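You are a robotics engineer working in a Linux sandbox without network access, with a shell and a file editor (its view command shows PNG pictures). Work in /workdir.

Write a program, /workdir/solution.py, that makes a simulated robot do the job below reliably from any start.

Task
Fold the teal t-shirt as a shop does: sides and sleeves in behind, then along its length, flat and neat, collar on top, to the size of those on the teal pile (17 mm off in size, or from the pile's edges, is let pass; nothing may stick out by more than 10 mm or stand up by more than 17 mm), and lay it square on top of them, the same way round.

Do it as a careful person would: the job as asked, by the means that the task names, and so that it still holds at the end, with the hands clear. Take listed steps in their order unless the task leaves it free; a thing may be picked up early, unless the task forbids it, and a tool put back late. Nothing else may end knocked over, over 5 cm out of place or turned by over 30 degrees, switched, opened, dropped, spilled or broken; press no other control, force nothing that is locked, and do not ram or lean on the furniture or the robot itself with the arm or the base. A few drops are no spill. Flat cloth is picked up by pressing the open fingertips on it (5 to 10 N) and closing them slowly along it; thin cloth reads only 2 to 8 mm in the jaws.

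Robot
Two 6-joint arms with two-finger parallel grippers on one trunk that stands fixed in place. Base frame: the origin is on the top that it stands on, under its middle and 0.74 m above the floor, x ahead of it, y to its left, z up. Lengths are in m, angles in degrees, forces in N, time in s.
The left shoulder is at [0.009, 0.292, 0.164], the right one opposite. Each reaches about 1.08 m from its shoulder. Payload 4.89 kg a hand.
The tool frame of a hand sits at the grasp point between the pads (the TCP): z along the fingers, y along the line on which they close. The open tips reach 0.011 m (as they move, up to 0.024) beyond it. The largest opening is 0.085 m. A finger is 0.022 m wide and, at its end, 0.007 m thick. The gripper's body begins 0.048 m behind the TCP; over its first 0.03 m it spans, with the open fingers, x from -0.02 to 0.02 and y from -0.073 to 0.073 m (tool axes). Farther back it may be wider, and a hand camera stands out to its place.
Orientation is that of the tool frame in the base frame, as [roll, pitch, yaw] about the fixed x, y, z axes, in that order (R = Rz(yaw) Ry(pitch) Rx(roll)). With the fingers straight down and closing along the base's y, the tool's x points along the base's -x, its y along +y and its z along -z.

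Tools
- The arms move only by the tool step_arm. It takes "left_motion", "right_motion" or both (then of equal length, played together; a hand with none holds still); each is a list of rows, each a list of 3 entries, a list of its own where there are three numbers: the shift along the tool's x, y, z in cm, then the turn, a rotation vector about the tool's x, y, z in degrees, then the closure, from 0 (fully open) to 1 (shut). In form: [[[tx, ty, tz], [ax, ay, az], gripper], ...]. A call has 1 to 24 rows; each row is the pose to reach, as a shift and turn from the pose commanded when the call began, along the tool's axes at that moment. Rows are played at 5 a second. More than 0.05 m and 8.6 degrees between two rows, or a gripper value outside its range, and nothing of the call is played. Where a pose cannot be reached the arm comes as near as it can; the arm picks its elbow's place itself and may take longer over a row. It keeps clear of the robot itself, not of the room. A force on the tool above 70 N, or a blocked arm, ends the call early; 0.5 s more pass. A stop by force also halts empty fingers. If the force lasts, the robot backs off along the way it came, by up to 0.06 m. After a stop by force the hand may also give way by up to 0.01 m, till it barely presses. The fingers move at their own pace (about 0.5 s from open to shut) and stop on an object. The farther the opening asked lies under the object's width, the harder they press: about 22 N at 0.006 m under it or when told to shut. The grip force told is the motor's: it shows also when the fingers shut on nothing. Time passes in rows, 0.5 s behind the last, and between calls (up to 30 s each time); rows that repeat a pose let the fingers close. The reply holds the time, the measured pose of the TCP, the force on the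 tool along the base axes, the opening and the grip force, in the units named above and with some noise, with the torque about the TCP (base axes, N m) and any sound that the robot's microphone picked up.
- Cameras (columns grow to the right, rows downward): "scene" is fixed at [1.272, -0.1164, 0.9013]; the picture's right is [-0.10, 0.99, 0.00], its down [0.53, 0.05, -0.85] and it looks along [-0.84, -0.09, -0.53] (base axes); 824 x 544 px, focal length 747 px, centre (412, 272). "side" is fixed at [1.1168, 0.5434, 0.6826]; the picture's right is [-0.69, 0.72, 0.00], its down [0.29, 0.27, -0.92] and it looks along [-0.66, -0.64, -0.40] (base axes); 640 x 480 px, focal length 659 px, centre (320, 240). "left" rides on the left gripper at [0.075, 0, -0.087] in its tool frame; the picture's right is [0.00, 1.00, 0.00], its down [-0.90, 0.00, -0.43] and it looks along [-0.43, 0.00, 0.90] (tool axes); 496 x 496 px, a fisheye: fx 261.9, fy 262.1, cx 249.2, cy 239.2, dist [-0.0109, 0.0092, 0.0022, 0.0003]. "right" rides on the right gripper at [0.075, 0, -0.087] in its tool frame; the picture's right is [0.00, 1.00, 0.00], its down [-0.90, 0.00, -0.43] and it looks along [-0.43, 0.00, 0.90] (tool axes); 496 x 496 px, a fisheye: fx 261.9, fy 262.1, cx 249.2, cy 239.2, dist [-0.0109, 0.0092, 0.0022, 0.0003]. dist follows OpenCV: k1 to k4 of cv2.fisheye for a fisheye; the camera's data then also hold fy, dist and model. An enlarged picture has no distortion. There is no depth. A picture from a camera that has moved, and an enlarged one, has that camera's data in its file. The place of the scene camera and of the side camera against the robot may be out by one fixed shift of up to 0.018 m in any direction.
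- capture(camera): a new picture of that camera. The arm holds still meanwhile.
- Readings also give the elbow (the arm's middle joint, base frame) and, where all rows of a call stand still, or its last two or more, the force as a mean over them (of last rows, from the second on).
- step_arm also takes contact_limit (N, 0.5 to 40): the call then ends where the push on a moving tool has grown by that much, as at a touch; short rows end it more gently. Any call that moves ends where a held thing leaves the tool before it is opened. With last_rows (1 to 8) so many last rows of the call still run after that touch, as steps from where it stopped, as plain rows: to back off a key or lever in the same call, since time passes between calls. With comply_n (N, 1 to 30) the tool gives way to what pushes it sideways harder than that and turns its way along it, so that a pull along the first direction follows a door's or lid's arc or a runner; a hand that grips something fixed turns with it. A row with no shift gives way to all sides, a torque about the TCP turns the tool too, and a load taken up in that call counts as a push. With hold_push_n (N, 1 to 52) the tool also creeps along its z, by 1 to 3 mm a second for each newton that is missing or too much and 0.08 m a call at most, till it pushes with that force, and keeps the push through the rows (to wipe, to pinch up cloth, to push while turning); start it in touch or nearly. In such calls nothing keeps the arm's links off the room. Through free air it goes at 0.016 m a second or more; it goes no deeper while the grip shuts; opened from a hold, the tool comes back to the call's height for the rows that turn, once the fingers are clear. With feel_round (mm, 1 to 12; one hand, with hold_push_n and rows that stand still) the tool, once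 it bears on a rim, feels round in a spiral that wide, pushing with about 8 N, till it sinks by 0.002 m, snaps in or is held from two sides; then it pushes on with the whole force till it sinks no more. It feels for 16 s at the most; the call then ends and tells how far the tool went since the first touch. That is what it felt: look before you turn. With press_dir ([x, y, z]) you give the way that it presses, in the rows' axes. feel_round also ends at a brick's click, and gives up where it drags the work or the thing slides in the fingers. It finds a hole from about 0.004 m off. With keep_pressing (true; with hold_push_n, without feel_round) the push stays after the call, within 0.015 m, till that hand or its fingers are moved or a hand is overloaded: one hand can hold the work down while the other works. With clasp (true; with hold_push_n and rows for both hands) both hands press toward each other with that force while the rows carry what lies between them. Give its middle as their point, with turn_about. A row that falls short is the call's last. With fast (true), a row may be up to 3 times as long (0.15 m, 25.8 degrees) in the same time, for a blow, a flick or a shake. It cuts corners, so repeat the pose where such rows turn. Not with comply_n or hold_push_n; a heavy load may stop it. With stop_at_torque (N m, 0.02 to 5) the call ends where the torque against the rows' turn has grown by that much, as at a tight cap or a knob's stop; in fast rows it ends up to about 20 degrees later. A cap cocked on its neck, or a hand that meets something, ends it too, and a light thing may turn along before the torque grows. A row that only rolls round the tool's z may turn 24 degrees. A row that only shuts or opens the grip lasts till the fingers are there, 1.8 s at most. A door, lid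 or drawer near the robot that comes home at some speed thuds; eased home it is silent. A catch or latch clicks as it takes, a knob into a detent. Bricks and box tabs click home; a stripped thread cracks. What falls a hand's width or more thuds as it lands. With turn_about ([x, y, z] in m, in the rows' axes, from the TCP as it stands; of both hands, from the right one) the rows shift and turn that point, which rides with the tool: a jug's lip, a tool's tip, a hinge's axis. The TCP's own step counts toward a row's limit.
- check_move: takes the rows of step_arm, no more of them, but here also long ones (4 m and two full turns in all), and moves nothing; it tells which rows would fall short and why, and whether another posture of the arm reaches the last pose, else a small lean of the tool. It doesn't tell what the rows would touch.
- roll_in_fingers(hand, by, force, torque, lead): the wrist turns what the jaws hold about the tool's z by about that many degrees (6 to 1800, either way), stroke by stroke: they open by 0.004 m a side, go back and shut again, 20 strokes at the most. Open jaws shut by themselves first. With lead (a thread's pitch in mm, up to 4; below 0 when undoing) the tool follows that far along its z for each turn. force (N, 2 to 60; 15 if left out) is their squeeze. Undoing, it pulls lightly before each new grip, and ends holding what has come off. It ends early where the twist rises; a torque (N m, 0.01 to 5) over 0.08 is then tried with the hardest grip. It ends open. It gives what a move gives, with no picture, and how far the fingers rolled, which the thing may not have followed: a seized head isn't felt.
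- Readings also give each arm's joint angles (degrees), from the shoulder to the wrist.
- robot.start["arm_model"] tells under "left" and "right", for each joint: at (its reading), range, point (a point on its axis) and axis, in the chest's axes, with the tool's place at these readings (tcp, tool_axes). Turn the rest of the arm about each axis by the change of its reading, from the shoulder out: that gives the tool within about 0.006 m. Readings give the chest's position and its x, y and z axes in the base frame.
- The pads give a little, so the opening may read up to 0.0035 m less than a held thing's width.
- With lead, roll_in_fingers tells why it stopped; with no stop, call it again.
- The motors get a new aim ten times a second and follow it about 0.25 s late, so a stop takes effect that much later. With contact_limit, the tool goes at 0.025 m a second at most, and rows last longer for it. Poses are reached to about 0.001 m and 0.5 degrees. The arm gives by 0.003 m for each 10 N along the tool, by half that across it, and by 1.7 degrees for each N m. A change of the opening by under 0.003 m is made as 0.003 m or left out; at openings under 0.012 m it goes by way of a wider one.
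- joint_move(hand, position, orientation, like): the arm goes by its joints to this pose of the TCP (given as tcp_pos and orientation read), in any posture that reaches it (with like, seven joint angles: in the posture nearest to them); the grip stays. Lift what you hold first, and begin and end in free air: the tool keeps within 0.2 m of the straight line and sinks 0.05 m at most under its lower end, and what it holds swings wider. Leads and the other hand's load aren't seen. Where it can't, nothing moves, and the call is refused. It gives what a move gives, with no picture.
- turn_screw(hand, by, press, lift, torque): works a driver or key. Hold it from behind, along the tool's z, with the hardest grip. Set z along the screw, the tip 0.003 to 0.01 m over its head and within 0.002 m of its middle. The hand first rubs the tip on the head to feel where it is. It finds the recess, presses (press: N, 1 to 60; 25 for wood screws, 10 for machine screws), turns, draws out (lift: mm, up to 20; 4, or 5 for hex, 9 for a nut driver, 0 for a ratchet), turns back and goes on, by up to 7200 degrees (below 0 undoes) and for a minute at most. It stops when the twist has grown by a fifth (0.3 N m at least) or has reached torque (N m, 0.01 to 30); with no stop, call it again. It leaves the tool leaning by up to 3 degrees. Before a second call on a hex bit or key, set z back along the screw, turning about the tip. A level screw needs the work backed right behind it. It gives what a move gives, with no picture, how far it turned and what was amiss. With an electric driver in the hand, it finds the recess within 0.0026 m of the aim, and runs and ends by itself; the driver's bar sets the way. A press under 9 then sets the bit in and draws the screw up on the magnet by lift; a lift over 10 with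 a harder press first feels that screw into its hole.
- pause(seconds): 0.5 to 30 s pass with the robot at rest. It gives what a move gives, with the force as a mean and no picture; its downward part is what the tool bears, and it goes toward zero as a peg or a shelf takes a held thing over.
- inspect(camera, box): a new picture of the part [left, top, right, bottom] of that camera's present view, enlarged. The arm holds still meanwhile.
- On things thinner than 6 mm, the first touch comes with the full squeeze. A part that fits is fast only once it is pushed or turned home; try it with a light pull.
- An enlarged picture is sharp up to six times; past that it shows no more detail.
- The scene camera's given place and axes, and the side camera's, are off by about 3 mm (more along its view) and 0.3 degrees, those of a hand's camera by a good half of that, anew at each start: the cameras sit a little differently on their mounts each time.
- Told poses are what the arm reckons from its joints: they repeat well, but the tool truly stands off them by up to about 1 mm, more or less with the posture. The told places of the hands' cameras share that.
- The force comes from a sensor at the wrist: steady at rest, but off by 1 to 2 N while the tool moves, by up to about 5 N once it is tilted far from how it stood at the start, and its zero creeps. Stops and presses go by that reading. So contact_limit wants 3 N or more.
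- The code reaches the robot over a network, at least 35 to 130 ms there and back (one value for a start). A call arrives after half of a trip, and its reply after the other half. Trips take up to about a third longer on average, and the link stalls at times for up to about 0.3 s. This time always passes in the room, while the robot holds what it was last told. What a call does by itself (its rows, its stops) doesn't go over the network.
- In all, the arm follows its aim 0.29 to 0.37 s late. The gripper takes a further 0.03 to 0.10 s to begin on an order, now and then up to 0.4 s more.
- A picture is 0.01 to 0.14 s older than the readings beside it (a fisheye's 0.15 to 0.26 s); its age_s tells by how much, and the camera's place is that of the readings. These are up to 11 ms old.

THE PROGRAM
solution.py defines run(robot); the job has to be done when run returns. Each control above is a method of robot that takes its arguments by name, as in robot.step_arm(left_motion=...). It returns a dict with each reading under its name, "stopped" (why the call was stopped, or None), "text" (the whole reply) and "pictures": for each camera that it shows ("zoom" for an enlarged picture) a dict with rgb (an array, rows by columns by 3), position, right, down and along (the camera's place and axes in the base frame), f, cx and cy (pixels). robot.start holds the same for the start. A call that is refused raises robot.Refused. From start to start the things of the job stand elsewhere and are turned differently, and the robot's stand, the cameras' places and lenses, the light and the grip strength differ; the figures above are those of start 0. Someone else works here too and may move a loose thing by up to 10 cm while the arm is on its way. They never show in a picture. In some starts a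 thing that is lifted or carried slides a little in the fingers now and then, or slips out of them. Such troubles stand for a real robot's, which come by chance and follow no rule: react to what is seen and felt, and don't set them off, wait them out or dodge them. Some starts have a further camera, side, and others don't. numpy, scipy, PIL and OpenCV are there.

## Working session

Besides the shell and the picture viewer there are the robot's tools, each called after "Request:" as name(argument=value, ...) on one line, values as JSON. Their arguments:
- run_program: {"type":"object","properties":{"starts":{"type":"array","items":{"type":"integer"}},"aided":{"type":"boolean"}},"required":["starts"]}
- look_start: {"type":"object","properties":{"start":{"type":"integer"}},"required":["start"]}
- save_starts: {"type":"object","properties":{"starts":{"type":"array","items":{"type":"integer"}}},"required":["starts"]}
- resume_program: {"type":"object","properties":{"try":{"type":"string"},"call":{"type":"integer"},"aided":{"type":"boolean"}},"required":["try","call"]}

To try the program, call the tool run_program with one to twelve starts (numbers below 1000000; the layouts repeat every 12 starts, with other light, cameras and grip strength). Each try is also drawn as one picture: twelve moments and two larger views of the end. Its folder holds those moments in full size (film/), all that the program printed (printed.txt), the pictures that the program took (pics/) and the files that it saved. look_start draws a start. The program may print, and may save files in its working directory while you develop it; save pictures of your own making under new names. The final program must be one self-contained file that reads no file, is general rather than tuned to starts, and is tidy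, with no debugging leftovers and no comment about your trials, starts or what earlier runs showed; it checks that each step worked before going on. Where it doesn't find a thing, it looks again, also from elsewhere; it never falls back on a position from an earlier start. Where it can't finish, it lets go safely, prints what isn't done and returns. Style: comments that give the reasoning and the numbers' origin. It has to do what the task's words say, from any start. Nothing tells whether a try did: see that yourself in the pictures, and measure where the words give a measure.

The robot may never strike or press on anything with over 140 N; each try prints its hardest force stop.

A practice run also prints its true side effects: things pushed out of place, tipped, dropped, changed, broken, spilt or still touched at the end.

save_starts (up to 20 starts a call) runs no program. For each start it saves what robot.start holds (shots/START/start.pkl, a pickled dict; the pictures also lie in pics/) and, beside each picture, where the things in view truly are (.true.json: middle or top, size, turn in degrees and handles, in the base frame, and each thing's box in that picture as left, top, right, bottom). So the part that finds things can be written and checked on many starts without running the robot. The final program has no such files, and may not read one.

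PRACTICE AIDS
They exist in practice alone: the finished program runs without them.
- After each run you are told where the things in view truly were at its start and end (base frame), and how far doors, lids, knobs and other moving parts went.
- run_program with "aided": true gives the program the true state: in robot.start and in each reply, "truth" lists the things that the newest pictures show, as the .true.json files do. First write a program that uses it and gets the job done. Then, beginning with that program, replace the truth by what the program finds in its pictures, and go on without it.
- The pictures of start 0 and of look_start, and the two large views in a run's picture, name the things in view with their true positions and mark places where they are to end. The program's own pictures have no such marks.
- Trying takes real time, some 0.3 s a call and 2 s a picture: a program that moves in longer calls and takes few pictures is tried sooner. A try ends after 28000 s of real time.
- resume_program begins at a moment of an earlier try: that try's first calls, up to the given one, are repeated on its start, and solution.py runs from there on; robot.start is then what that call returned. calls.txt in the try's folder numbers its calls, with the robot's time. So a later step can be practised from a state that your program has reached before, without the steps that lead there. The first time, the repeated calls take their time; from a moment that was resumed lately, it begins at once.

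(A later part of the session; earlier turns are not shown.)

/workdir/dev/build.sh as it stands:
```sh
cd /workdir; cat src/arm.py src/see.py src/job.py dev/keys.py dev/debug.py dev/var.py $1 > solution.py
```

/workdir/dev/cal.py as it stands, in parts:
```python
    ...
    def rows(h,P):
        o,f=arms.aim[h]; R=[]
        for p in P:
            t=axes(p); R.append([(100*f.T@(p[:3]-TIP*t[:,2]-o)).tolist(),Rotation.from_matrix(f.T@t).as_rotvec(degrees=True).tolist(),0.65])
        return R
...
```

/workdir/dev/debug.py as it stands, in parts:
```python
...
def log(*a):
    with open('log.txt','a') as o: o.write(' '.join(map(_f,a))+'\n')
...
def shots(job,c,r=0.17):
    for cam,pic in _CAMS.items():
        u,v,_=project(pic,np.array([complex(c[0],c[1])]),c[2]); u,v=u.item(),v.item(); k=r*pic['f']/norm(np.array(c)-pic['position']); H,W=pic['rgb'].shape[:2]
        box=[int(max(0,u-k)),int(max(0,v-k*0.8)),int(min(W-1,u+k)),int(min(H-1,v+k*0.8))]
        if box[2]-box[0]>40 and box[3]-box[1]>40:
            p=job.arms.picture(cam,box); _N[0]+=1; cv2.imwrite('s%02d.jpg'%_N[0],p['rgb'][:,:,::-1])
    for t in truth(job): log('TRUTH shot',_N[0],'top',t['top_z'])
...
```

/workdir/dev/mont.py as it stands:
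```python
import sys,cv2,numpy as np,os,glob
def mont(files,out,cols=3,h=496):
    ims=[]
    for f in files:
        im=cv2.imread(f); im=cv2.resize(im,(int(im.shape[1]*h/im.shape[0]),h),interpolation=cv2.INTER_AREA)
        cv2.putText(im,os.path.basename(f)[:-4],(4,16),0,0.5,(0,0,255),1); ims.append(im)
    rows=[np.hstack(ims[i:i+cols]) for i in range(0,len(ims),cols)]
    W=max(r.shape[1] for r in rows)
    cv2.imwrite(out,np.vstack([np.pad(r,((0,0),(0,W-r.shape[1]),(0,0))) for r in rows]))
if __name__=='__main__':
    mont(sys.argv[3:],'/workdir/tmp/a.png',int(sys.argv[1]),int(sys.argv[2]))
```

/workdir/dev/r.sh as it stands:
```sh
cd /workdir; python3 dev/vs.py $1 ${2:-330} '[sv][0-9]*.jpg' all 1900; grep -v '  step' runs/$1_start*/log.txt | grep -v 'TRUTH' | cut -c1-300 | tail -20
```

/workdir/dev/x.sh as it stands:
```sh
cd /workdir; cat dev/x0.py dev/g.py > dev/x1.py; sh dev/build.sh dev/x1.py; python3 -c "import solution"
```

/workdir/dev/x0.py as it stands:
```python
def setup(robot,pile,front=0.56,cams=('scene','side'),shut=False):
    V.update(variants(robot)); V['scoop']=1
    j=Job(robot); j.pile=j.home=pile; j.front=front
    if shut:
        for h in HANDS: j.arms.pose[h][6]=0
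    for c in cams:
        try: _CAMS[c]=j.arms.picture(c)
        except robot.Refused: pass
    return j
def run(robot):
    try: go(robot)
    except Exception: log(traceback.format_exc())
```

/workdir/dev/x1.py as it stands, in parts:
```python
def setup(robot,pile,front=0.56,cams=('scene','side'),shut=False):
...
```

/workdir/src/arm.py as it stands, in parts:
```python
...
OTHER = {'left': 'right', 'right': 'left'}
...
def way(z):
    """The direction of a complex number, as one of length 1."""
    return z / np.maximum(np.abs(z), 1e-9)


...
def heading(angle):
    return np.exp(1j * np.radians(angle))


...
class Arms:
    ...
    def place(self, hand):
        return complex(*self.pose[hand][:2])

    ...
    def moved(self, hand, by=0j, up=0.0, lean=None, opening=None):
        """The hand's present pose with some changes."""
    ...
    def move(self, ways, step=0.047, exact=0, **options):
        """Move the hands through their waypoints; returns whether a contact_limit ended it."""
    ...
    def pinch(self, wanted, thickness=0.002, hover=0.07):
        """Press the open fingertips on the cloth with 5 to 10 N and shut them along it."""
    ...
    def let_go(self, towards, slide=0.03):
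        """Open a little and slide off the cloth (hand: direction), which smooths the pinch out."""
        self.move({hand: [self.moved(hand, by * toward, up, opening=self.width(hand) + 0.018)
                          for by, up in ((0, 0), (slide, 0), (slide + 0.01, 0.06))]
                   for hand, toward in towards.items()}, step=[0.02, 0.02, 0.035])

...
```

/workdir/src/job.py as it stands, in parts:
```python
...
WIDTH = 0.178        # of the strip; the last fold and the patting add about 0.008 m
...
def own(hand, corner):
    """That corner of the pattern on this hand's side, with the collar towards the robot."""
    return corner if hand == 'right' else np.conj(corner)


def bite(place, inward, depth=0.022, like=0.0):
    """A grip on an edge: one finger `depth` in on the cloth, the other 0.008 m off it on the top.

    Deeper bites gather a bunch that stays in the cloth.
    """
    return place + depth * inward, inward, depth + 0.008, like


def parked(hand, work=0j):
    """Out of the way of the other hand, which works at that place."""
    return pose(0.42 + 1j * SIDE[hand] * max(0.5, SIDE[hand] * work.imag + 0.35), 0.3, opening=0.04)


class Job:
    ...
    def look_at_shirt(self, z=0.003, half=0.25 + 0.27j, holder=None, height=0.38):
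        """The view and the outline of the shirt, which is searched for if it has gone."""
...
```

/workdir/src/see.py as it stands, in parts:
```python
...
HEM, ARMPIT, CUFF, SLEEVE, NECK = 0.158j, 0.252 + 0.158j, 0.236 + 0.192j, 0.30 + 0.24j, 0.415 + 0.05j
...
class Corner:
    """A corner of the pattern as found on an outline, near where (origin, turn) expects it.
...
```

View /workdir/tmp/a.png

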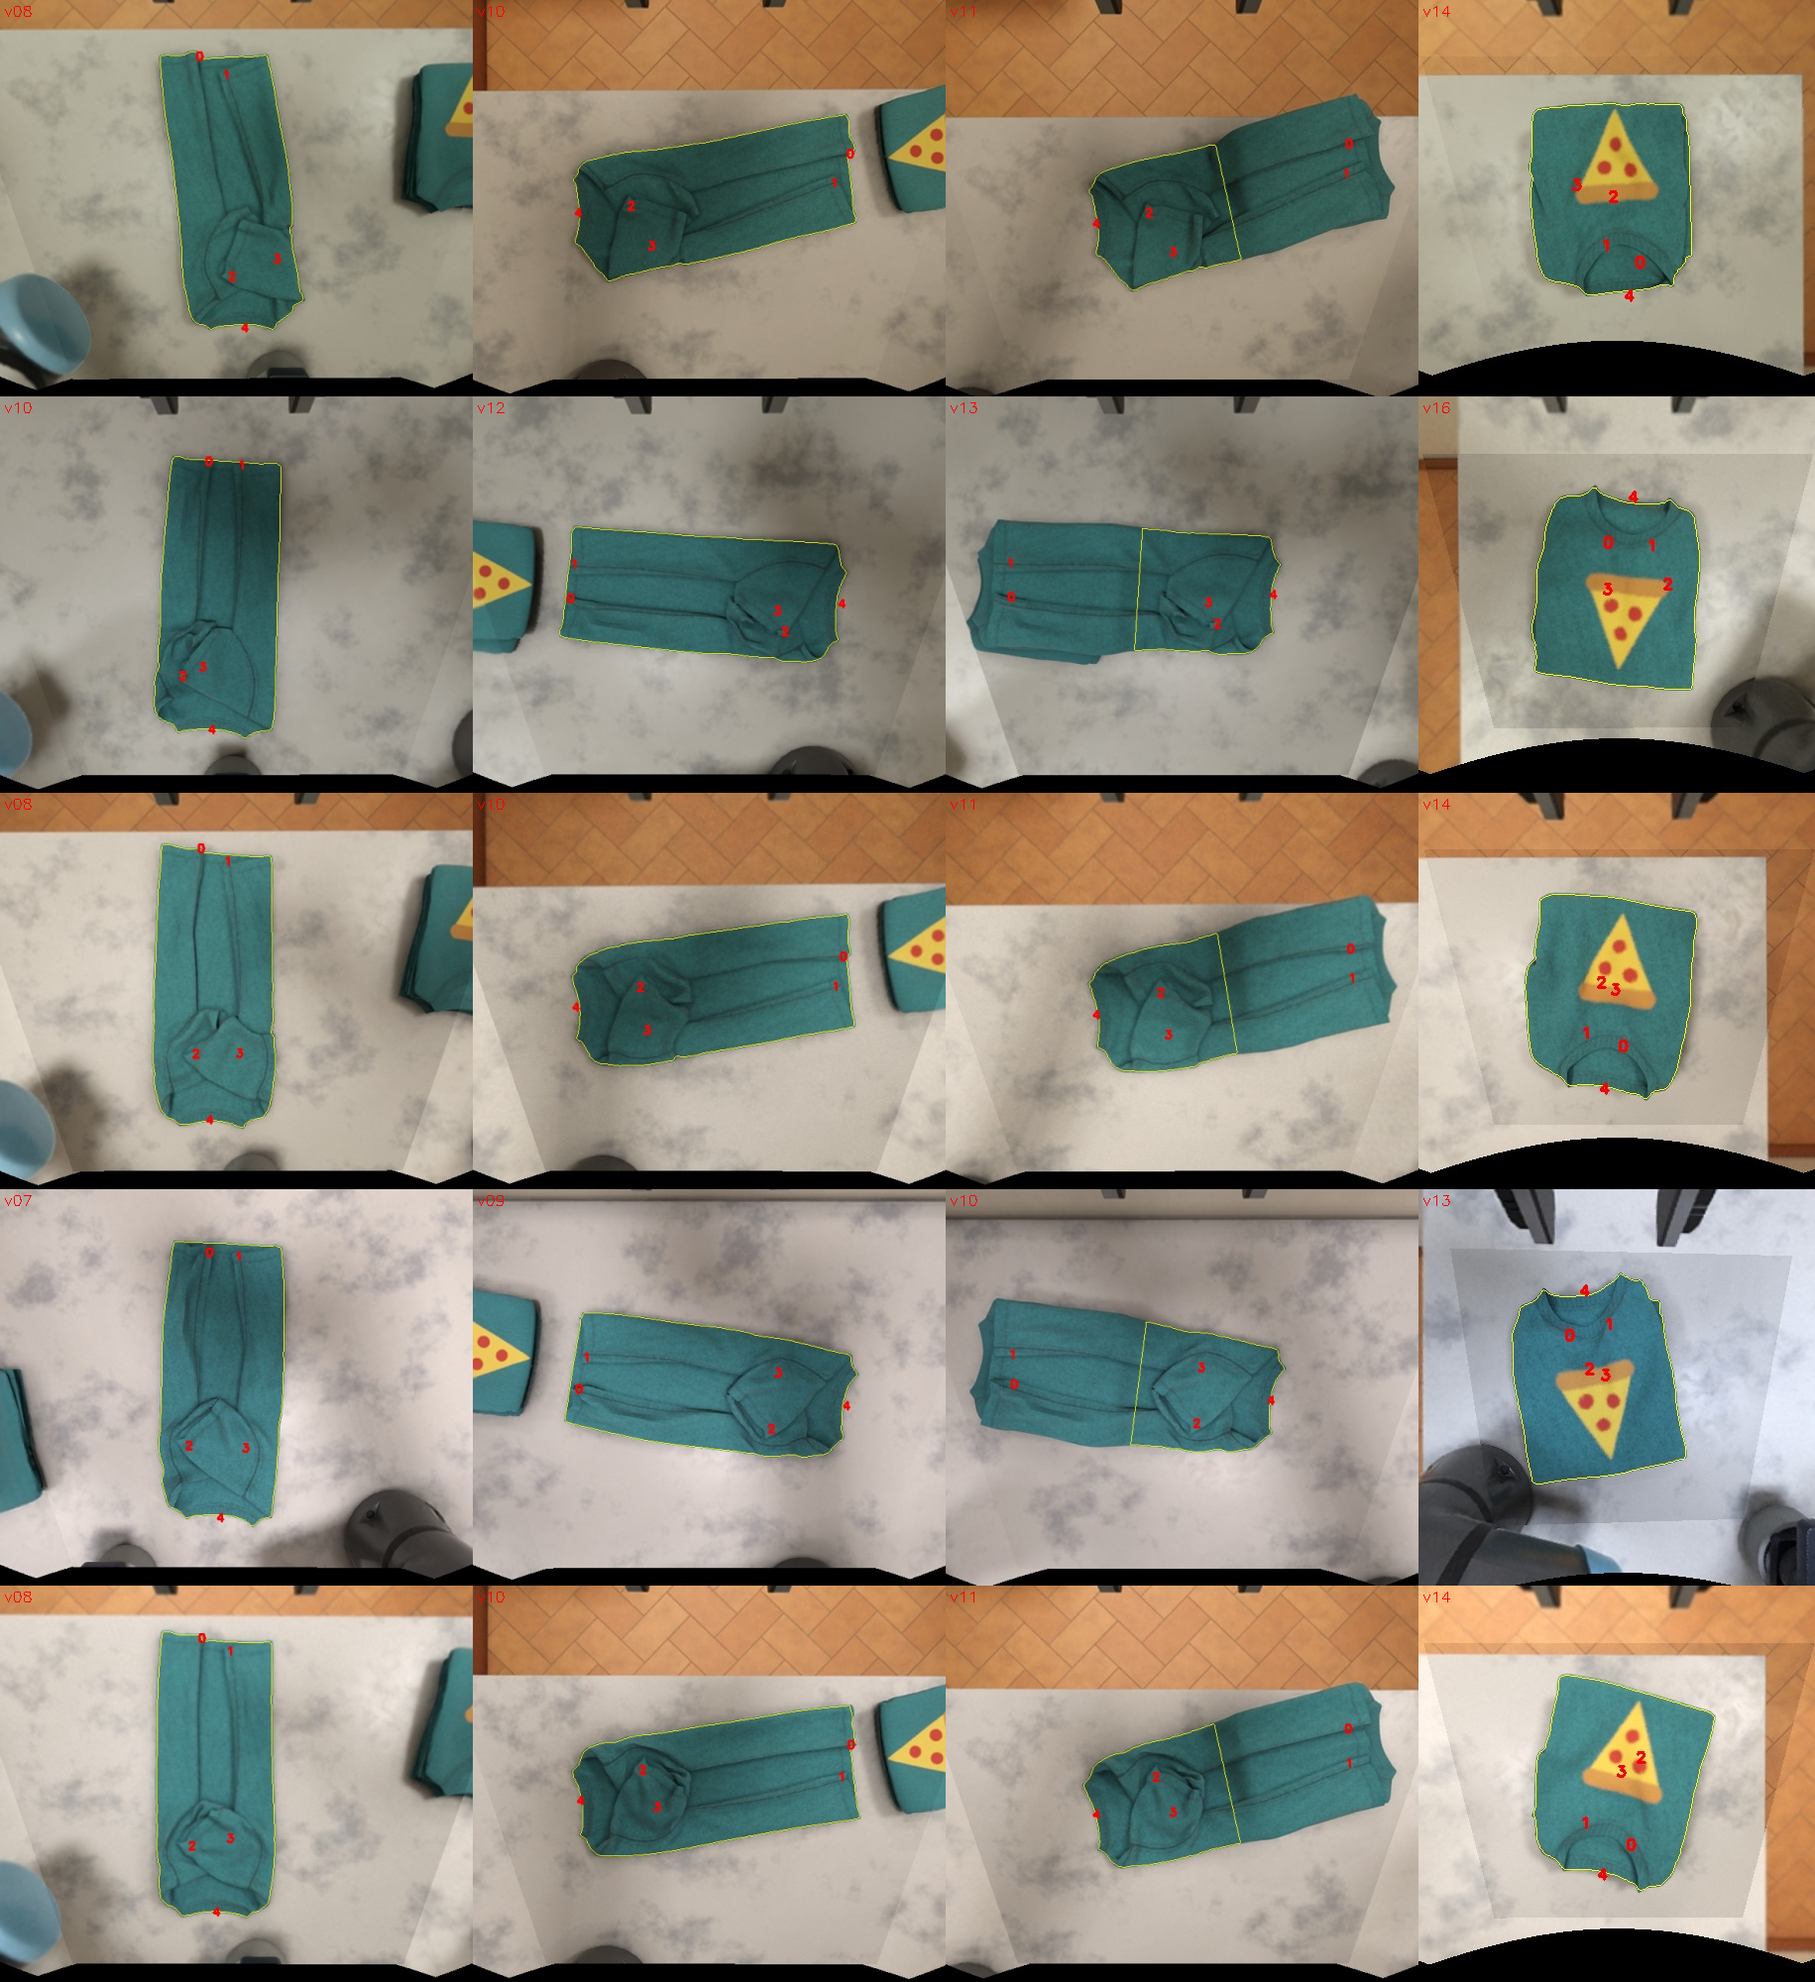

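```bash
cd /workdir && cat > dev/strips.py <<'EOF'
import sys,re,glob,cv2,numpy as np
tag=sys.argv[1]; rows=[]
for d in sorted(glob.glob(f'runs/{tag}_start*'),key=lambda d:int(d.split('start')[1].split('_')[0])):
    L=open(d+'/log.txt').read().split('\n'); got=[]; last=None
    for l in L:
        m=re.match(r'(?:TRUTH )?view (\d+)',l)
        if m: last=int(m.group(1)); top=re.search(r'top (\S+)',l)
        if l.startswith('EDGES side'): got.append((last,top.group(1) if top else ''))
    ims=[]
    for n,t in got[:2]:
        im=cv2.imread(f'{d}/v{n:02d}.jpg'); H,W=im.shape[:2]; im=im[H//2-30:H//2+210,W//2-150:W//2+150]
        im=np.clip(im*(150/np.median(im))*1.3,0,255).astype(np.uint8)
        cv2.putText(im,d.split('start')[1]+' '+t,(3,15),0,0.5,(0,0,255),2); ims.append(im)
    while len(ims)<2: ims.append(np.zeros((240,300,3),np.uint8))
    rows.append(np.hstack(ims))
while len(rows)%3: rows.append(rows[0]*0)
cv2.imwrite('tmp/a.png',np.vstack([np.hstack(rows[i:i+3]) for i in range(0,len(rows),3)]))
EOF
python3 dev/strips.py 032; for s in 0 1 2 3 4 6 7 8 9 11; do echo -n "$s: "; grep -A14 '^beyond' runs/032_start$s/log.txt | grep pinched | tr '\n' ' '; echo; done; grep -h "EDGES side" runs/032_start{4,6,7,8,9,10,11}/log.txt | cut -c1-200
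```

```text
0: pinched ((left 0.003 7.400) (right 0.003 9.100)) 
1: pinched ((left 0.002 7.500) (right 0.003 6.500)) 
2: pinched ((left 0.002 6.000) (right 0.000 5.600)) pinched ((right 0.003 6.800)) 
3: pinched ((left 0.000 8.500) (right 0.005 5.600)) pinched ((left 0.002 8.200)) 
4: pinched ((left 0.000 6.400) (right 0.003 7.700)) pinched ((left 0.000 7.100)) 
6: pinched ((left 0.001 8.100) (right 0.000 5.600)) pinched ((right 0.002 5.300)) 
7: pinched ((left 0.002 6.900) (right 0.003 5.900)) 
8: pinched ((left 0.003 4.900) (right 0.003 6.300)) 
9: pinched ((left 0.003 5.500) (right 0.000 5.300)) pinched ((right 0.004 7.300)) 
11: pinched ((left 0.000 5.700) (right 0.002 6.200)) pinched ((left 0.002 4.400)) 
EDGES side 0.519+0.019j -178.0 sides -69/171 -72/171 -73/172 -73/173 -72/174 -70/175 -67/218 -65/252 -63/243 -67/167 ends -6/411 -2/418 0/422 1/421
EDGES side 0.513+0.002j -177.3 sides -95/78 -101/75 -107/73 -112/70 -116/66 -119/64 -123/61 -127/57 -135/54 -136/51 ends -10/417 -4/417 0/434 6/417 11/54
EDGES side 0.502+0.172j -171.8 sides -77/156 -80/158 -84/157 -85/156 -84/155 -86/152 -89/197 -93/229 -92/163 -87/104 ends 12/398 -24/407 -13/399 -3/412 3/393
EDGES side 0.508+0.160j -174.6 sides -121/55 -124/55 -126/54 -127/52 -127/51 -128/49 -130/44 -134/36 -134/36 -129/40 ends -15/409 -12/403 -9/413 -10/249
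EDGES side 0.507+0.016j -178.8 sides -84/162 -86/159 -88/160 -89/159 -89/159 -89/156 -87/203 -87/235 -88/197 -84/133 ends -4/403 -6/422 -6/413 -5/423 -4/399
EDGES side 0.506+0.014j -179.1 sides -104/63 -107/65 -109/66 -112/65 -112/63 -114/61 -115/62 -120/62 -117/62 -119/60 ends -4/416 -4/414 -5/416 -9/401
EDGES side 0.516+0.038j -177.4 sides -78/165 -81/163 -82/160 -82/157 -80/156 -81/154 -80/208 -81/238 -79/203 -73/132 ends -4/346 -17/417 -4/413 0/424 1/409
EDGES side 0.512+0.030j -177.2 sides -111/64 -115/62 -120/60 -123/59 -127/57 -130/55 -132/54 -135/55 -135/53 -131/46 ends -20/414 -16/410 -4/423 1/378
EDGES side 0.516-0.164j -178.6 sides -70/174 -77/173 -81/171 -83/170 -86/169 -87/167 -85/201 -86/239 -85/222 -86/157 ends 58/405 -8/421 -4/418 0/433 3/420
EDGES side 0.510-0.178j 179.0 sides -106/69 -111/71 -116/72 -117/72 -117/73 -117/72 -118/69 -120/67 -113/64 -109/61 ends -15/414 -15/410 -14/412 -12/413
EDGES side 0.514+0.118j -178.1 sides -83/157 -87/153 -89/151 -90/149 -89/149 -90/149 -89/199 -88/237 -86/203 -87/137 ends -9/403 -8/418 -1/411 -1/422 -1/408
EDGES side 0.510+0.115j -178.6 sides -107/65 -113/63 -116/60 -121/57 -124/53 -129/49 -131/45 -135/40 -135/35 -140/32 ends -14/411 -7/410 -6/425 -8/251
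EDGES side 0.516+0.057j -174.9 sides -75/163 -80/162 -83/161 -85/160 -87/158 -88/156 -87/192 -87/226 -87/231 -83/158 ends 33/407 -17/428 0/423 5/432 5/419
EDGES side 0.503+0.047j -176.0 sides -108/68 -112/65 -116/62 -119/59 -123/58 -126/56 -129/55 -131/53 -130/49 -131/42 ends -33/408 -27/406 -13/418 -8/359
```

View /workdir/tmp/a.png

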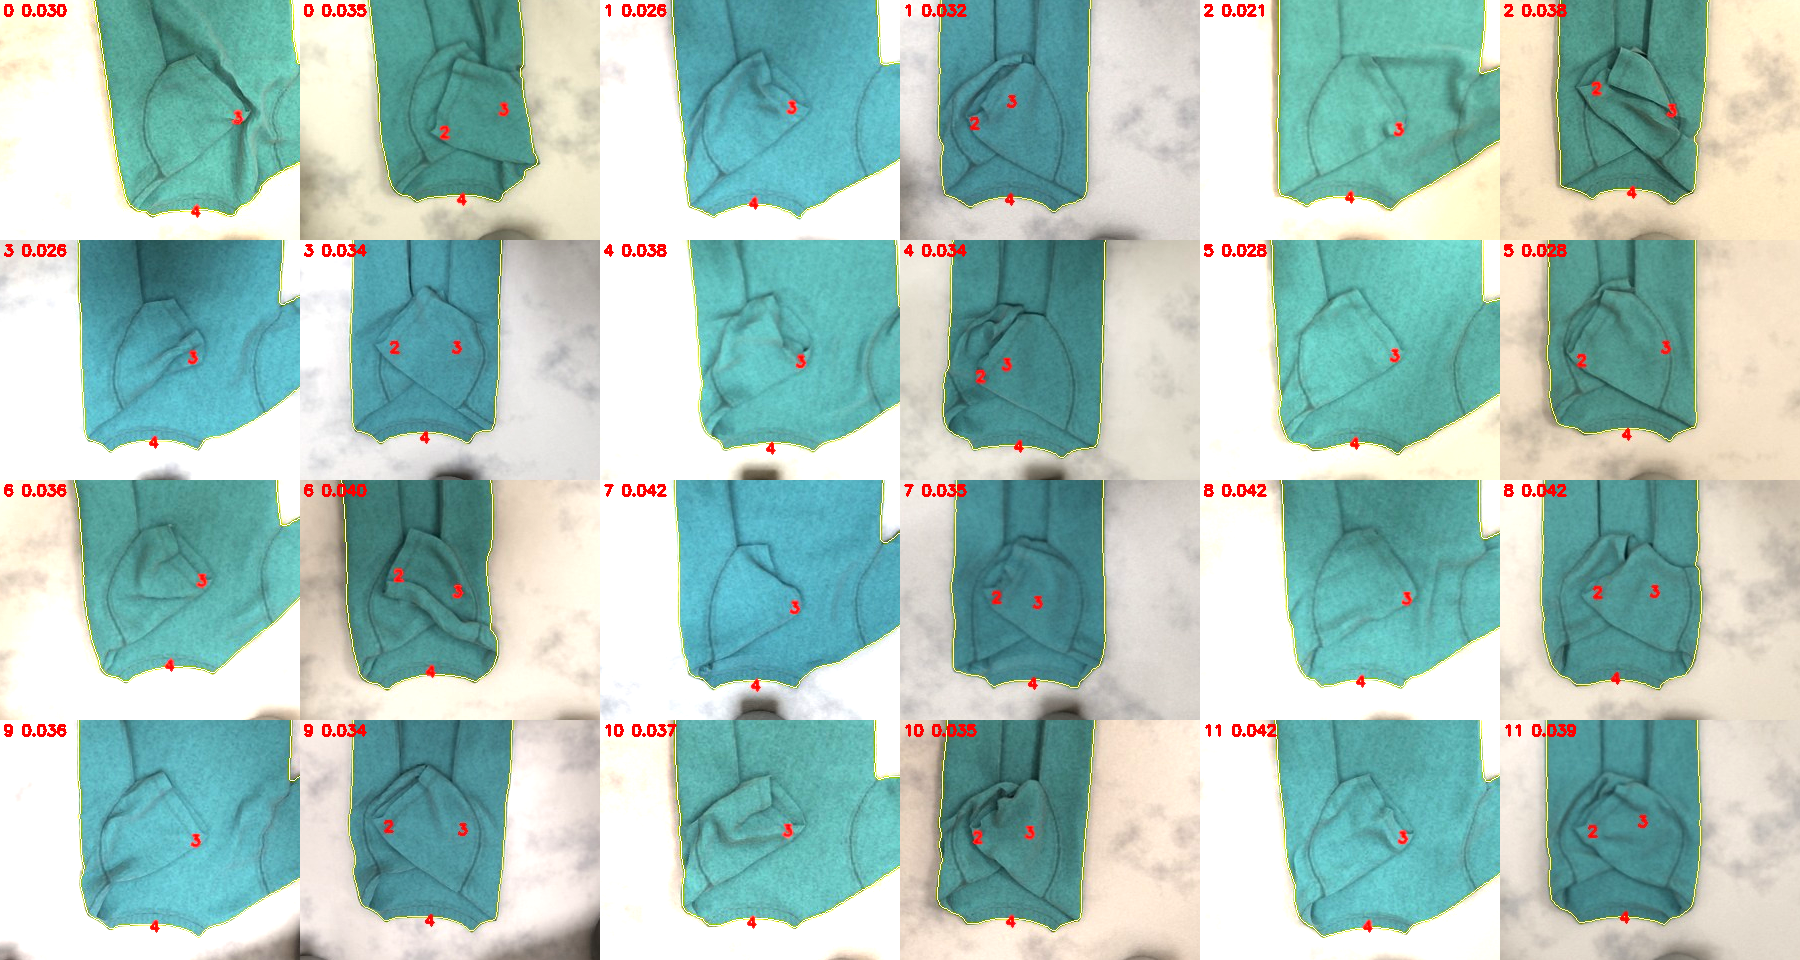

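```bash
cd /workdir && grep -n -A14 '^length' runs/032_start8/log.txt | cut -c1-220; awk 'NR>60 && NR<100' runs/032_start8/calls.txt | cut -c1-110
```

```text
86:length 0.427 0.516+0.038j
87-side 0.850 0.999
88-  step 18 t 126.6 real 577  err 0.001 (l (0.204 0.265 0.042) [1.2, 0.7, 1.4] 0.0256) (r (0.506 0.194 0.040) [-1.0, 0.0, 0.0] 0.0265) top (0.022)
89-  step 1 t 127.5 real 580  err 0.002 (l (0.204 0.265 0.028) [1.0, 0.2, 3.5] 0.0256) (r (0.506 0.194 0.027) [-0.3, -0.2, 0.9] 0.0265) top (0.022)
90-  step 1 t 128.4 real 584  err 0.004 (l (0.205 0.265 0.028) [-0.6, 0.7, 11.2] 0.0260) (r (0.506 0.194 0.026) [-1.6, -0.7, 6.6] 0.0265) top (0.022)
91-  step 5 t 130.6 real 600  err 0.004 (l (0.205 0.252 0.028) [1.2, 0.9, 4.3] 0.0023) (r (0.507 0.181 0.026) [-0.6, 1.9, 6.8] 0.0027) top (0.021)
92-pinched ((left 0.002 2.900) (right 0.003 6.800))
93-  step 12 t 133.7 real 622  err 0.001 (l (0.217 -0.028 0.035) [1.3, 0.6, 1.6] 0.0023) (r (0.512 0.070 0.031) [-0.9, 0.7, 0.3] 0.0027) top (0.043)
94-  step 5 t 135.6 real 632  err 0.001 (l (0.219 -0.068 0.096) [2.2, 0.3, 0.7] 0.0204) (r (0.513 0.030 0.091) [-0.3, 0.0, -0.2] 0.0208) top (0.042)
95-  step 14 t 139.1 real 634  err 0.001 (l (0.386 0.029 0.404) [-0.7, 0.8, -0.5] 0.0403) (r (0.419 -0.499 0.324) [-1.0, 0.1, 0.1] 0.0397) top (0.042)
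96-TRUTH view 7 t 139.1 ((0.524 0.050 0.016) (0.514 -0.129 0.002) (0.223 -0.199 0.001) (0.201 -0.038 0.015)) (0.102 0.017 0.002) top 0.042 open 0.700 rect (0.243 0.436)
97-EDGES side 0.516+0.038j -177.4 sides -78/165 -81/163 -82/160 -82/157 -80/156 -81/154 -80/208 -81/238 -79/203 -73/132 ends -4/346 -17/417 -4/413 0/424 1/409
98-EDGES refit 0.512+0.030j -177.2 sides -86/158 -89/154 -90/152 -91/149 -89/147 -90/145 -90/201 -90/232 -86/189 -82/116 ends -25/395 -20/413 -8/408 -5/413 -2/399
99-side 0.927 0.999
100-  step 12 t 142.8 real 640  err 0.001 (l (0.502 -0.122 0.039) [-0.1, 0.8, 0.6] 0.0265) (r (0.223 -0.211 0.041) [-0.9, -0.2, 0.3] 0.0256) top (0.042)
61 109.3 s step_arm
62 110.1 s step_arm
63 112.4 s step_arm
64 115.0 s step_arm
65 116.5 s step_arm
66 121.3 s step_arm
67 121.4 s capture
68 121.7 s inspect
69 126.6 s step_arm
70 127.5 s step_arm
71 128.4 s step_arm
72 130.6 s step_arm
73 133.7 s step_arm
74 135.6 s step_arm
75 139.1 s step_arm
76 139.1 s capture
77 139.2 s inspect
78 142.8 s step_arm
79 143.7 s step_arm
80 144.6 s step_arm
81 146.8 s step_arm
82 150.0 s step_arm
83 151.9 s step_arm
84 155.4 s step_arm
85 155.5 s capture
86 155.6 s inspect
87 158.4 s step_arm
88 158.5 s capture
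89 158.6 s inspect
90 160.2 s step_arm
91 164.3 s step_arm
92 165.2 s step_arm
93 166.1 s step_arm
94 171.2 s step_arm
95 172.3 s step_arm
96 175.3 s step_arm
97 175.4 s capture
98 175.5 s inspect
99 178.0 s step_arm
```

```bash
cd /workdir && cat > dev/g.py <<'EOF'
def go(robot):
    j=setup(robot,(0.372-0.34j,heading(172))); j.home=None; a=j.arms
    j.shirt_at=0.3+0.04j; view,outline=j.look_at_shirt(); origin,turn=0.516+0.038j,heading(-177.4)
    shots(j,(0.22,0.2,0.01),0.13)
    hand='left'; outward=turn*own(hand,1j)
    tip, hem = (Corner(outline, own(hand, corner), origin, turn, 0.06) for corner in (SLEEVE, HEM))
    spots = {hand: bite(tip.place, -outward, 0.018), OTHER[hand]: bite(hem.place + 0.013 * turn, -outward, 0.018)}
    a.pinch(spots,hover=0.06)
    goals={h: spot[0] - outward * (2 * ((spot[0] - origin) / outward).real - WIDTH + 0.004) for h, spot in spots.items()}
    shift = {h: goal - a.place(h) for h, goal in goals.items()}
    W={h:[a.moved(h, part * by, up) for part, up in ((min(0.2, 0.03 / abs(by)), 0.03), (0.75, 0.0356), (1, 0.008))] for h, by in shift.items()}
    a.move({h:w[:2] for h,w in W.items()},step=0.028); shots(j,(0.22,0.08,0.01),0.13)
    a.move({h:w[2:] for h,w in W.items()},step=0.028); shots(j,(0.22,0.03,0.01),0.13)
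    a.let_go({h: way(by) for h, by in shift.items()}, 0.03)
    a.move({'right':parked('right')}); shots(j,(0.22,0.03,0.01),0.13)
    j.look_at_shirt()
EOF
sh dev/x.sh
```

```text
(no output)
```

Request:
resume_program(try="032_start8", call=66, aided=true)

```text
start 8: the program ran to its end; ended at 144 s after 24 calls; force stops 0; side effects: none; picture: runs/033_start8/film.png
truly, at the start (base frame, m): teal t-shirt middle [0.225, -0.084, 0.032], its own corners (two of the hem, then the upper outer ends) [[0.309, -0.065, 0.002], [0.233, -0.087, 0.002], [0.172, 0.013, 0.001], [0.285, -0.155, 0.001]], the middle of its top edge [0.134, -0.059, 0.002], 21% lying open; folded teal t-shirt middle [0.377, -0.329, 0.031], turned 82.0 degrees; folded teal t-shirt middle [0.367, -0.325, 0.01], turned 80.0 degrees
truly, at the end (base frame, m): teal t-shirt middle [0.299, -0.018, 0.006], its own corners (two of the hem, then the upper outer ends) [[0.524, 0.052, 0.016], [0.52, -0.128, 0.002], [0.231, -0.218, 0.001], [0.207, -0.056, 0.009]], the middle of its top edge [0.101, -0.013, 0.002], 69% lying open; folded teal t-shirt middle [0.375, -0.338, 0.031], turned 81.0 degrees; folded teal t-shirt middle [0.366, -0.329, 0.01], turned 79.0 degrees
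```

```bash
cd /workdir; python3 dev/mont.py 4 380 runs/033_start8/s*.jpg runs/033_start8/v*.jpg; grep -v '  step' runs/033_start8/log.txt | cut -c1-200
```

```text
TRUTH view 1 t 122.8 ((0.520 0.199 0.011) (0.512 -0.122 0.003) (0.222 -0.196 0.001) (0.188 0.265 0.006)) (0.098 0.026 0.006) top 0.022 open 0.940 rect (0.331 0.460)
TRUTH shot 3 top 0.022
pinched ((left 0.002 7.400) (right 0.003 5.900))
TRUTH shot 5 top 0.047
TRUTH shot 7 top 0.027
TRUTH shot 9 top 0.026
TRUTH view 10 t 144.1 ((0.524 0.052 0.016) (0.520 -0.128 0.002) (0.231 -0.218 0.001) (0.207 -0.056 0.009)) (0.101 -0.013 0.002) top 0.026 open 0.690 rect (0.246 0.412)
```

View /workdir/tmp/a.png

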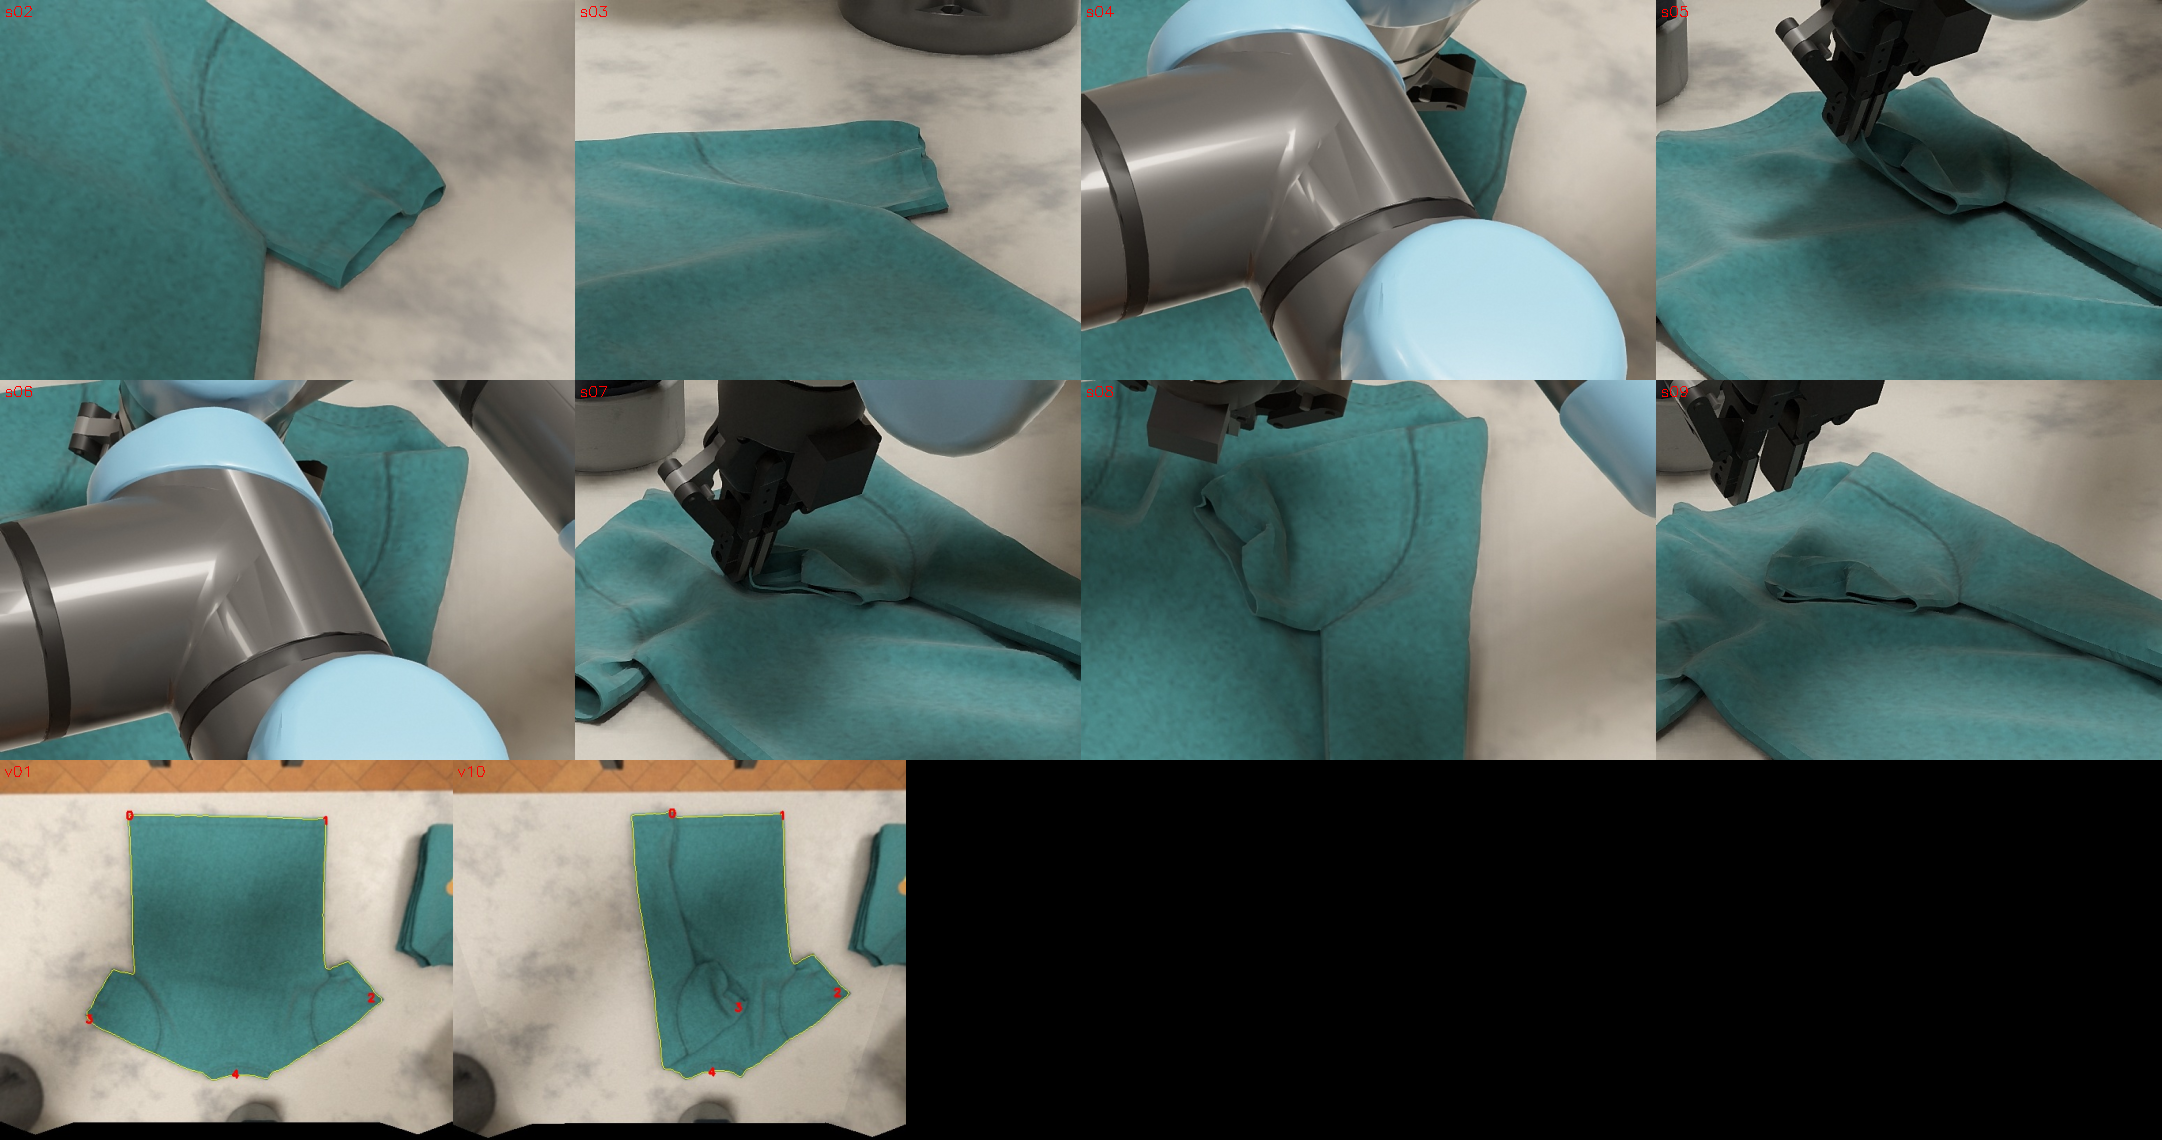

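```bash
cd /workdir && grep -B14 '^beyond' runs/032_start10/log.txt | cut -c1-200; grep -B22 -m1 'TROUBLE' runs/032_start10/log.txt | cut -c1-180;  tail -12 runs/032_start7/log.txt | cut -c1-200; python3 dev/mont.py 4 400 runs/032_start10/v1[5-7].jpg runs/032_start10/s1*.jpg runs/032_start7/v1[3-5].jpg
```

```text
fit 0.758 0.936 0.018
  step 24 t 354.8 real 1482  err 0.001 (l (0.513 0.068 0.042) [0.0, -0.1, 0.6] 0.0309) (r (0.376 0.034 0.042) [-0.7, 0.2, 1.0] 0.0312) top (0.035)
  step 1 t 355.7 real 1484  err 0.001 (l (0.513 0.068 0.028) [-0.5, 0.1, 1.4] 0.0309) (r (0.377 0.034 0.028) [-0.9, -0.2, 2.8] 0.0312) top (0.035)
  step 1 t 356.6 real 1488  err 0.002 (l (0.513 0.068 0.027) [-1.0, -0.1, 5.6] 0.0312) (r (0.377 0.034 0.028) [-1.9, -0.7, 6.3] 0.0312) top (0.035)
  step 5 t 358.2 real 1495  err 0.003 (l (0.510 0.082 0.028) [0.7, -1.8, 8.0] 0.0039) (r (0.374 0.049 0.028) [-0.2, -2.1, 9.4] 0.0039) top (0.035)
pinched ((left 0.004 7.400) (right 0.004 8.400))
  step 11 t 361.1 real 1505  err 0.001 (l (0.527 -0.024 0.241) [-0.1, 0.4, -0.4] 0.0021) (r (0.392 -0.063 0.241) [-0.4, 0.0, 0.2] 0.0033) top (0.229)
  step 11 t 364.2 real 1518  err 0.001 (l (0.563 -0.149 0.074) [-0.3, 0.4, 0.3] 0.0021) (r (0.426 -0.188 0.074) [-0.8, 0.8, 1.6] 0.0033) top (0.066)
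  step 4 t 365.9 real 1527  err 0.001 (l (0.570 -0.177 0.134) [-0.2, -0.1, -0.3] 0.0201) (r (0.434 -0.215 0.134) [-0.8, 0.3, 1.0] 0.0213) top (0.122)
  step 24 t 371.4 real 1540  err 0.001 (l (0.506 0.062 0.386) [-0.5, 0.0, -0.4] 0.0399) (r (0.421 -0.486 0.316) [-0.6, 0.5, 0.6] 0.0405) top (0.066)
  step 2 t 372.5 real 1540  err 0.001 (l (0.499 0.087 0.403) [-0.1, -0.2, -0.1] 0.0399) (r (0.420 -0.500 0.323) [-0.2, 0.4, 0.8] 0.0405) top (0.066)
TRUTH view 17 t 372.5 ((0.488 -0.211 0.060) (0.454 -0.249 0.051) (0.439 0.063 0.023) (0.384 0.036 0.011)) (0.368 0.145 0.002) top 0.066 open 0.460 rect (0.394 0.159)
pile 0.477-0.106j -74.6 (((0.478 -0.114 0.031) -73.0) ((0.489 -0.123 0.010) -76.0))
EDGES foot 0.485-0.241j 106.7 sides -92/86 -93/85 -85/85 -85/86 ends 261/390 262/410 263/401 263/412 260/396
beyond 0.165 0.997 -0.168-0.035j 1.314
  step 5 t 45.5 real 252  err 0.001 (l (0.528 0.391 0.094) [-0.4, -0.1, 0.3] 0.0201) (r (0.529 -0.171 0.094) [0.0, 0.7, 0.4] 0.0201) top (0.027)
  step 15 t 49.1 real 254  err 0.001 (l (0.430 0.110 0.364) [-0.3, 0.2, -0.5] 0.0399) (r (0.420 -0.499 0.324) [-0.1, -0.3, 0.8] 0.0399) top (0.027)
TRUTH view 3 t 49.1 ((0.242 0.284 0.002) (0.243 -0.012 0.003) (0.524 -0.121 0.007) (0.503 0.339 0.001)) (0.485 0.096 0.002) top 0.027 open 0.750 rect (0.483 0.298)
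diagonal None (0.596 0.670 0.905 0.991) True
  step 13 t 53.0 real 261  err 0.001 (l (0.254 0.280 0.041) [-0.6, -0.7, 1.0] 0.0300) (r (0.521 -0.131 0.039) [0.5, 0.5, 0.8] 0.0300) top (0.027)
  step 1 t 53.8 real 264  err 0.001 (l (0.254 0.279 0.028) [-1.1, -0.1, 2.7] 0.0300) (r (0.521 -0.130 0.026) [0.0, -0.3, 3.1] 0.0300) top (0.027)
  step 1 t 54.7 real 270  err 0.003 (l (0.254 0.279 0.027) [-2.3, -1.5, 10.0] 0.0303) (r (0.521 -0.130 0.026) [-1.1, -0.6, 7.0] 0.0300) top (0.027)
  step 5 t 56.4 real 280  err 0.003 (l (0.265 0.269 0.028) [-1.2, 1.3, 6.7] 0.0012) (r (0.521 -0.116 0.026) [-0.2, -2.3, 8.2] 0.0024) top (0.027)
pinched ((left 0.001 5.700) (right 0.002 7.400))
  step 14 t 59.9 real 300  err 0.001 (l (0.359 0.320 0.423) [-0.1, -0.1, -0.3] 0.0000) (r (0.360 -0.120 0.424) [-0.2, 0.0, -0.5] 0.0024) top (0.410)
  step 3 t 61.1 real 306  err 0.001 (l (0.360 0.330 0.423) [0.0, -0.3, -0.6] 0.0000) (r (0.360 -0.130 0.423) [-0.2, 0.1, -0.1] 0.0024) top (0.409)
span 0.460 0.300
  step 3 t 62.4 real 312  err 0.001 (l (0.360 0.340 0.423) [0.1, -0.2, -0.1] 0.0000) (r (0.360 -0.140 0.424) [-0.2, 0.4, -0.2] 0.0024) top (0.410)
span 0.480 0.500
  step 3 t 63.7 real 317  err 0.001 (l (0.360 0.350 0.423) [-0.1, -0.3, 0.0] 0.0000) (r (0.360 -0.149 0.424) [-0.1, 0.4, -0.1] 0.0024) top (0.409)
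span 0.500 0.600
  step 3 t 64.9 real 323  err 0.001 (l (0.359 0.360 0.424) [0.0, -0.1, -0.4] 0.0000) (r (0.360 -0.160 0.423) [0.2, 0.0, 0.0] 0.0024) top (0.409)
span 0.520 0.000
  step 3 t 66.2 real 329  err 0.001 (l (0.359 0.370 0.424) [-0.2, -0.2, -0.1] 0.0000) (r (0.360 -0.170 0.424) [0.1, 0.1, -0.4] 0.0024) top (0.410)
span 0.540 0.200
  step 3 t 67.5 real 334  err 0.001 (l (0.360 0.380 0.424) [0.1, -0.3, 0.0] 0.0000) (r (0.360 -0.180 0.423) [-0.2, 0.4, -0.2] 0.0024) top (0.409)
span 0.560 0.600
TROUBLE a hand has lost the shirt
  step 3 t 481.1 real 1880  err 0.001 (l (0.360 0.231 0.423) [0.4, -0.5, -0.1] 0.0028) (r (0.359 -0.230 0.424) [-0.1, 0.3, -0.3] 0.0016) top (0.411)
span 0.460 0.400
  step 3 t 482.4 real 1883  err 0.001 (l (0.360 0.240 0.424) [0.0, -0.9, -0.3] 0.0028) (r (0.359 -0.240 0.423) [-0.4, 0.4, -0.3] 0.0016) top (0.411)
span 0.480 0.900
  step 3 t 483.7 real 1885  err 0.001 (l (0.360 0.250 0.423) [0.2, -0.6, 0.3] 0.0028) (r (0.360 -0.250 0.424) [-0.3, 0.7, -0.3] 0.0016) top (0.411)
span 0.500 0.900
  step 3 t 484.9 real 1889  err 0.001 (l (0.360 0.261 0.423) [0.0, -1.3, 0.3] 0.0028) (r (0.360 -0.260 0.423) [-0.1, 0.8, -0.2] 0.0016) top (0.411)
span 0.520 1.700
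  step 3 t 486.0 real 1893 stopped in row 3 (right hand): the held thing left the tool; the commanded pose is now the measured one err 0.001 (l (0.360 0.271 0.424) [0.0, -0.4, -0.3] 0.0028) (r (0.359 
TEXT ()
TROUBLE stopped in row 3 (right hand): the held thing left the tool; the commanded pose is now the measured one
END stopped in row 3 (right hand): the held thing left the tool; the commanded pose is now the measured one 486.0
```

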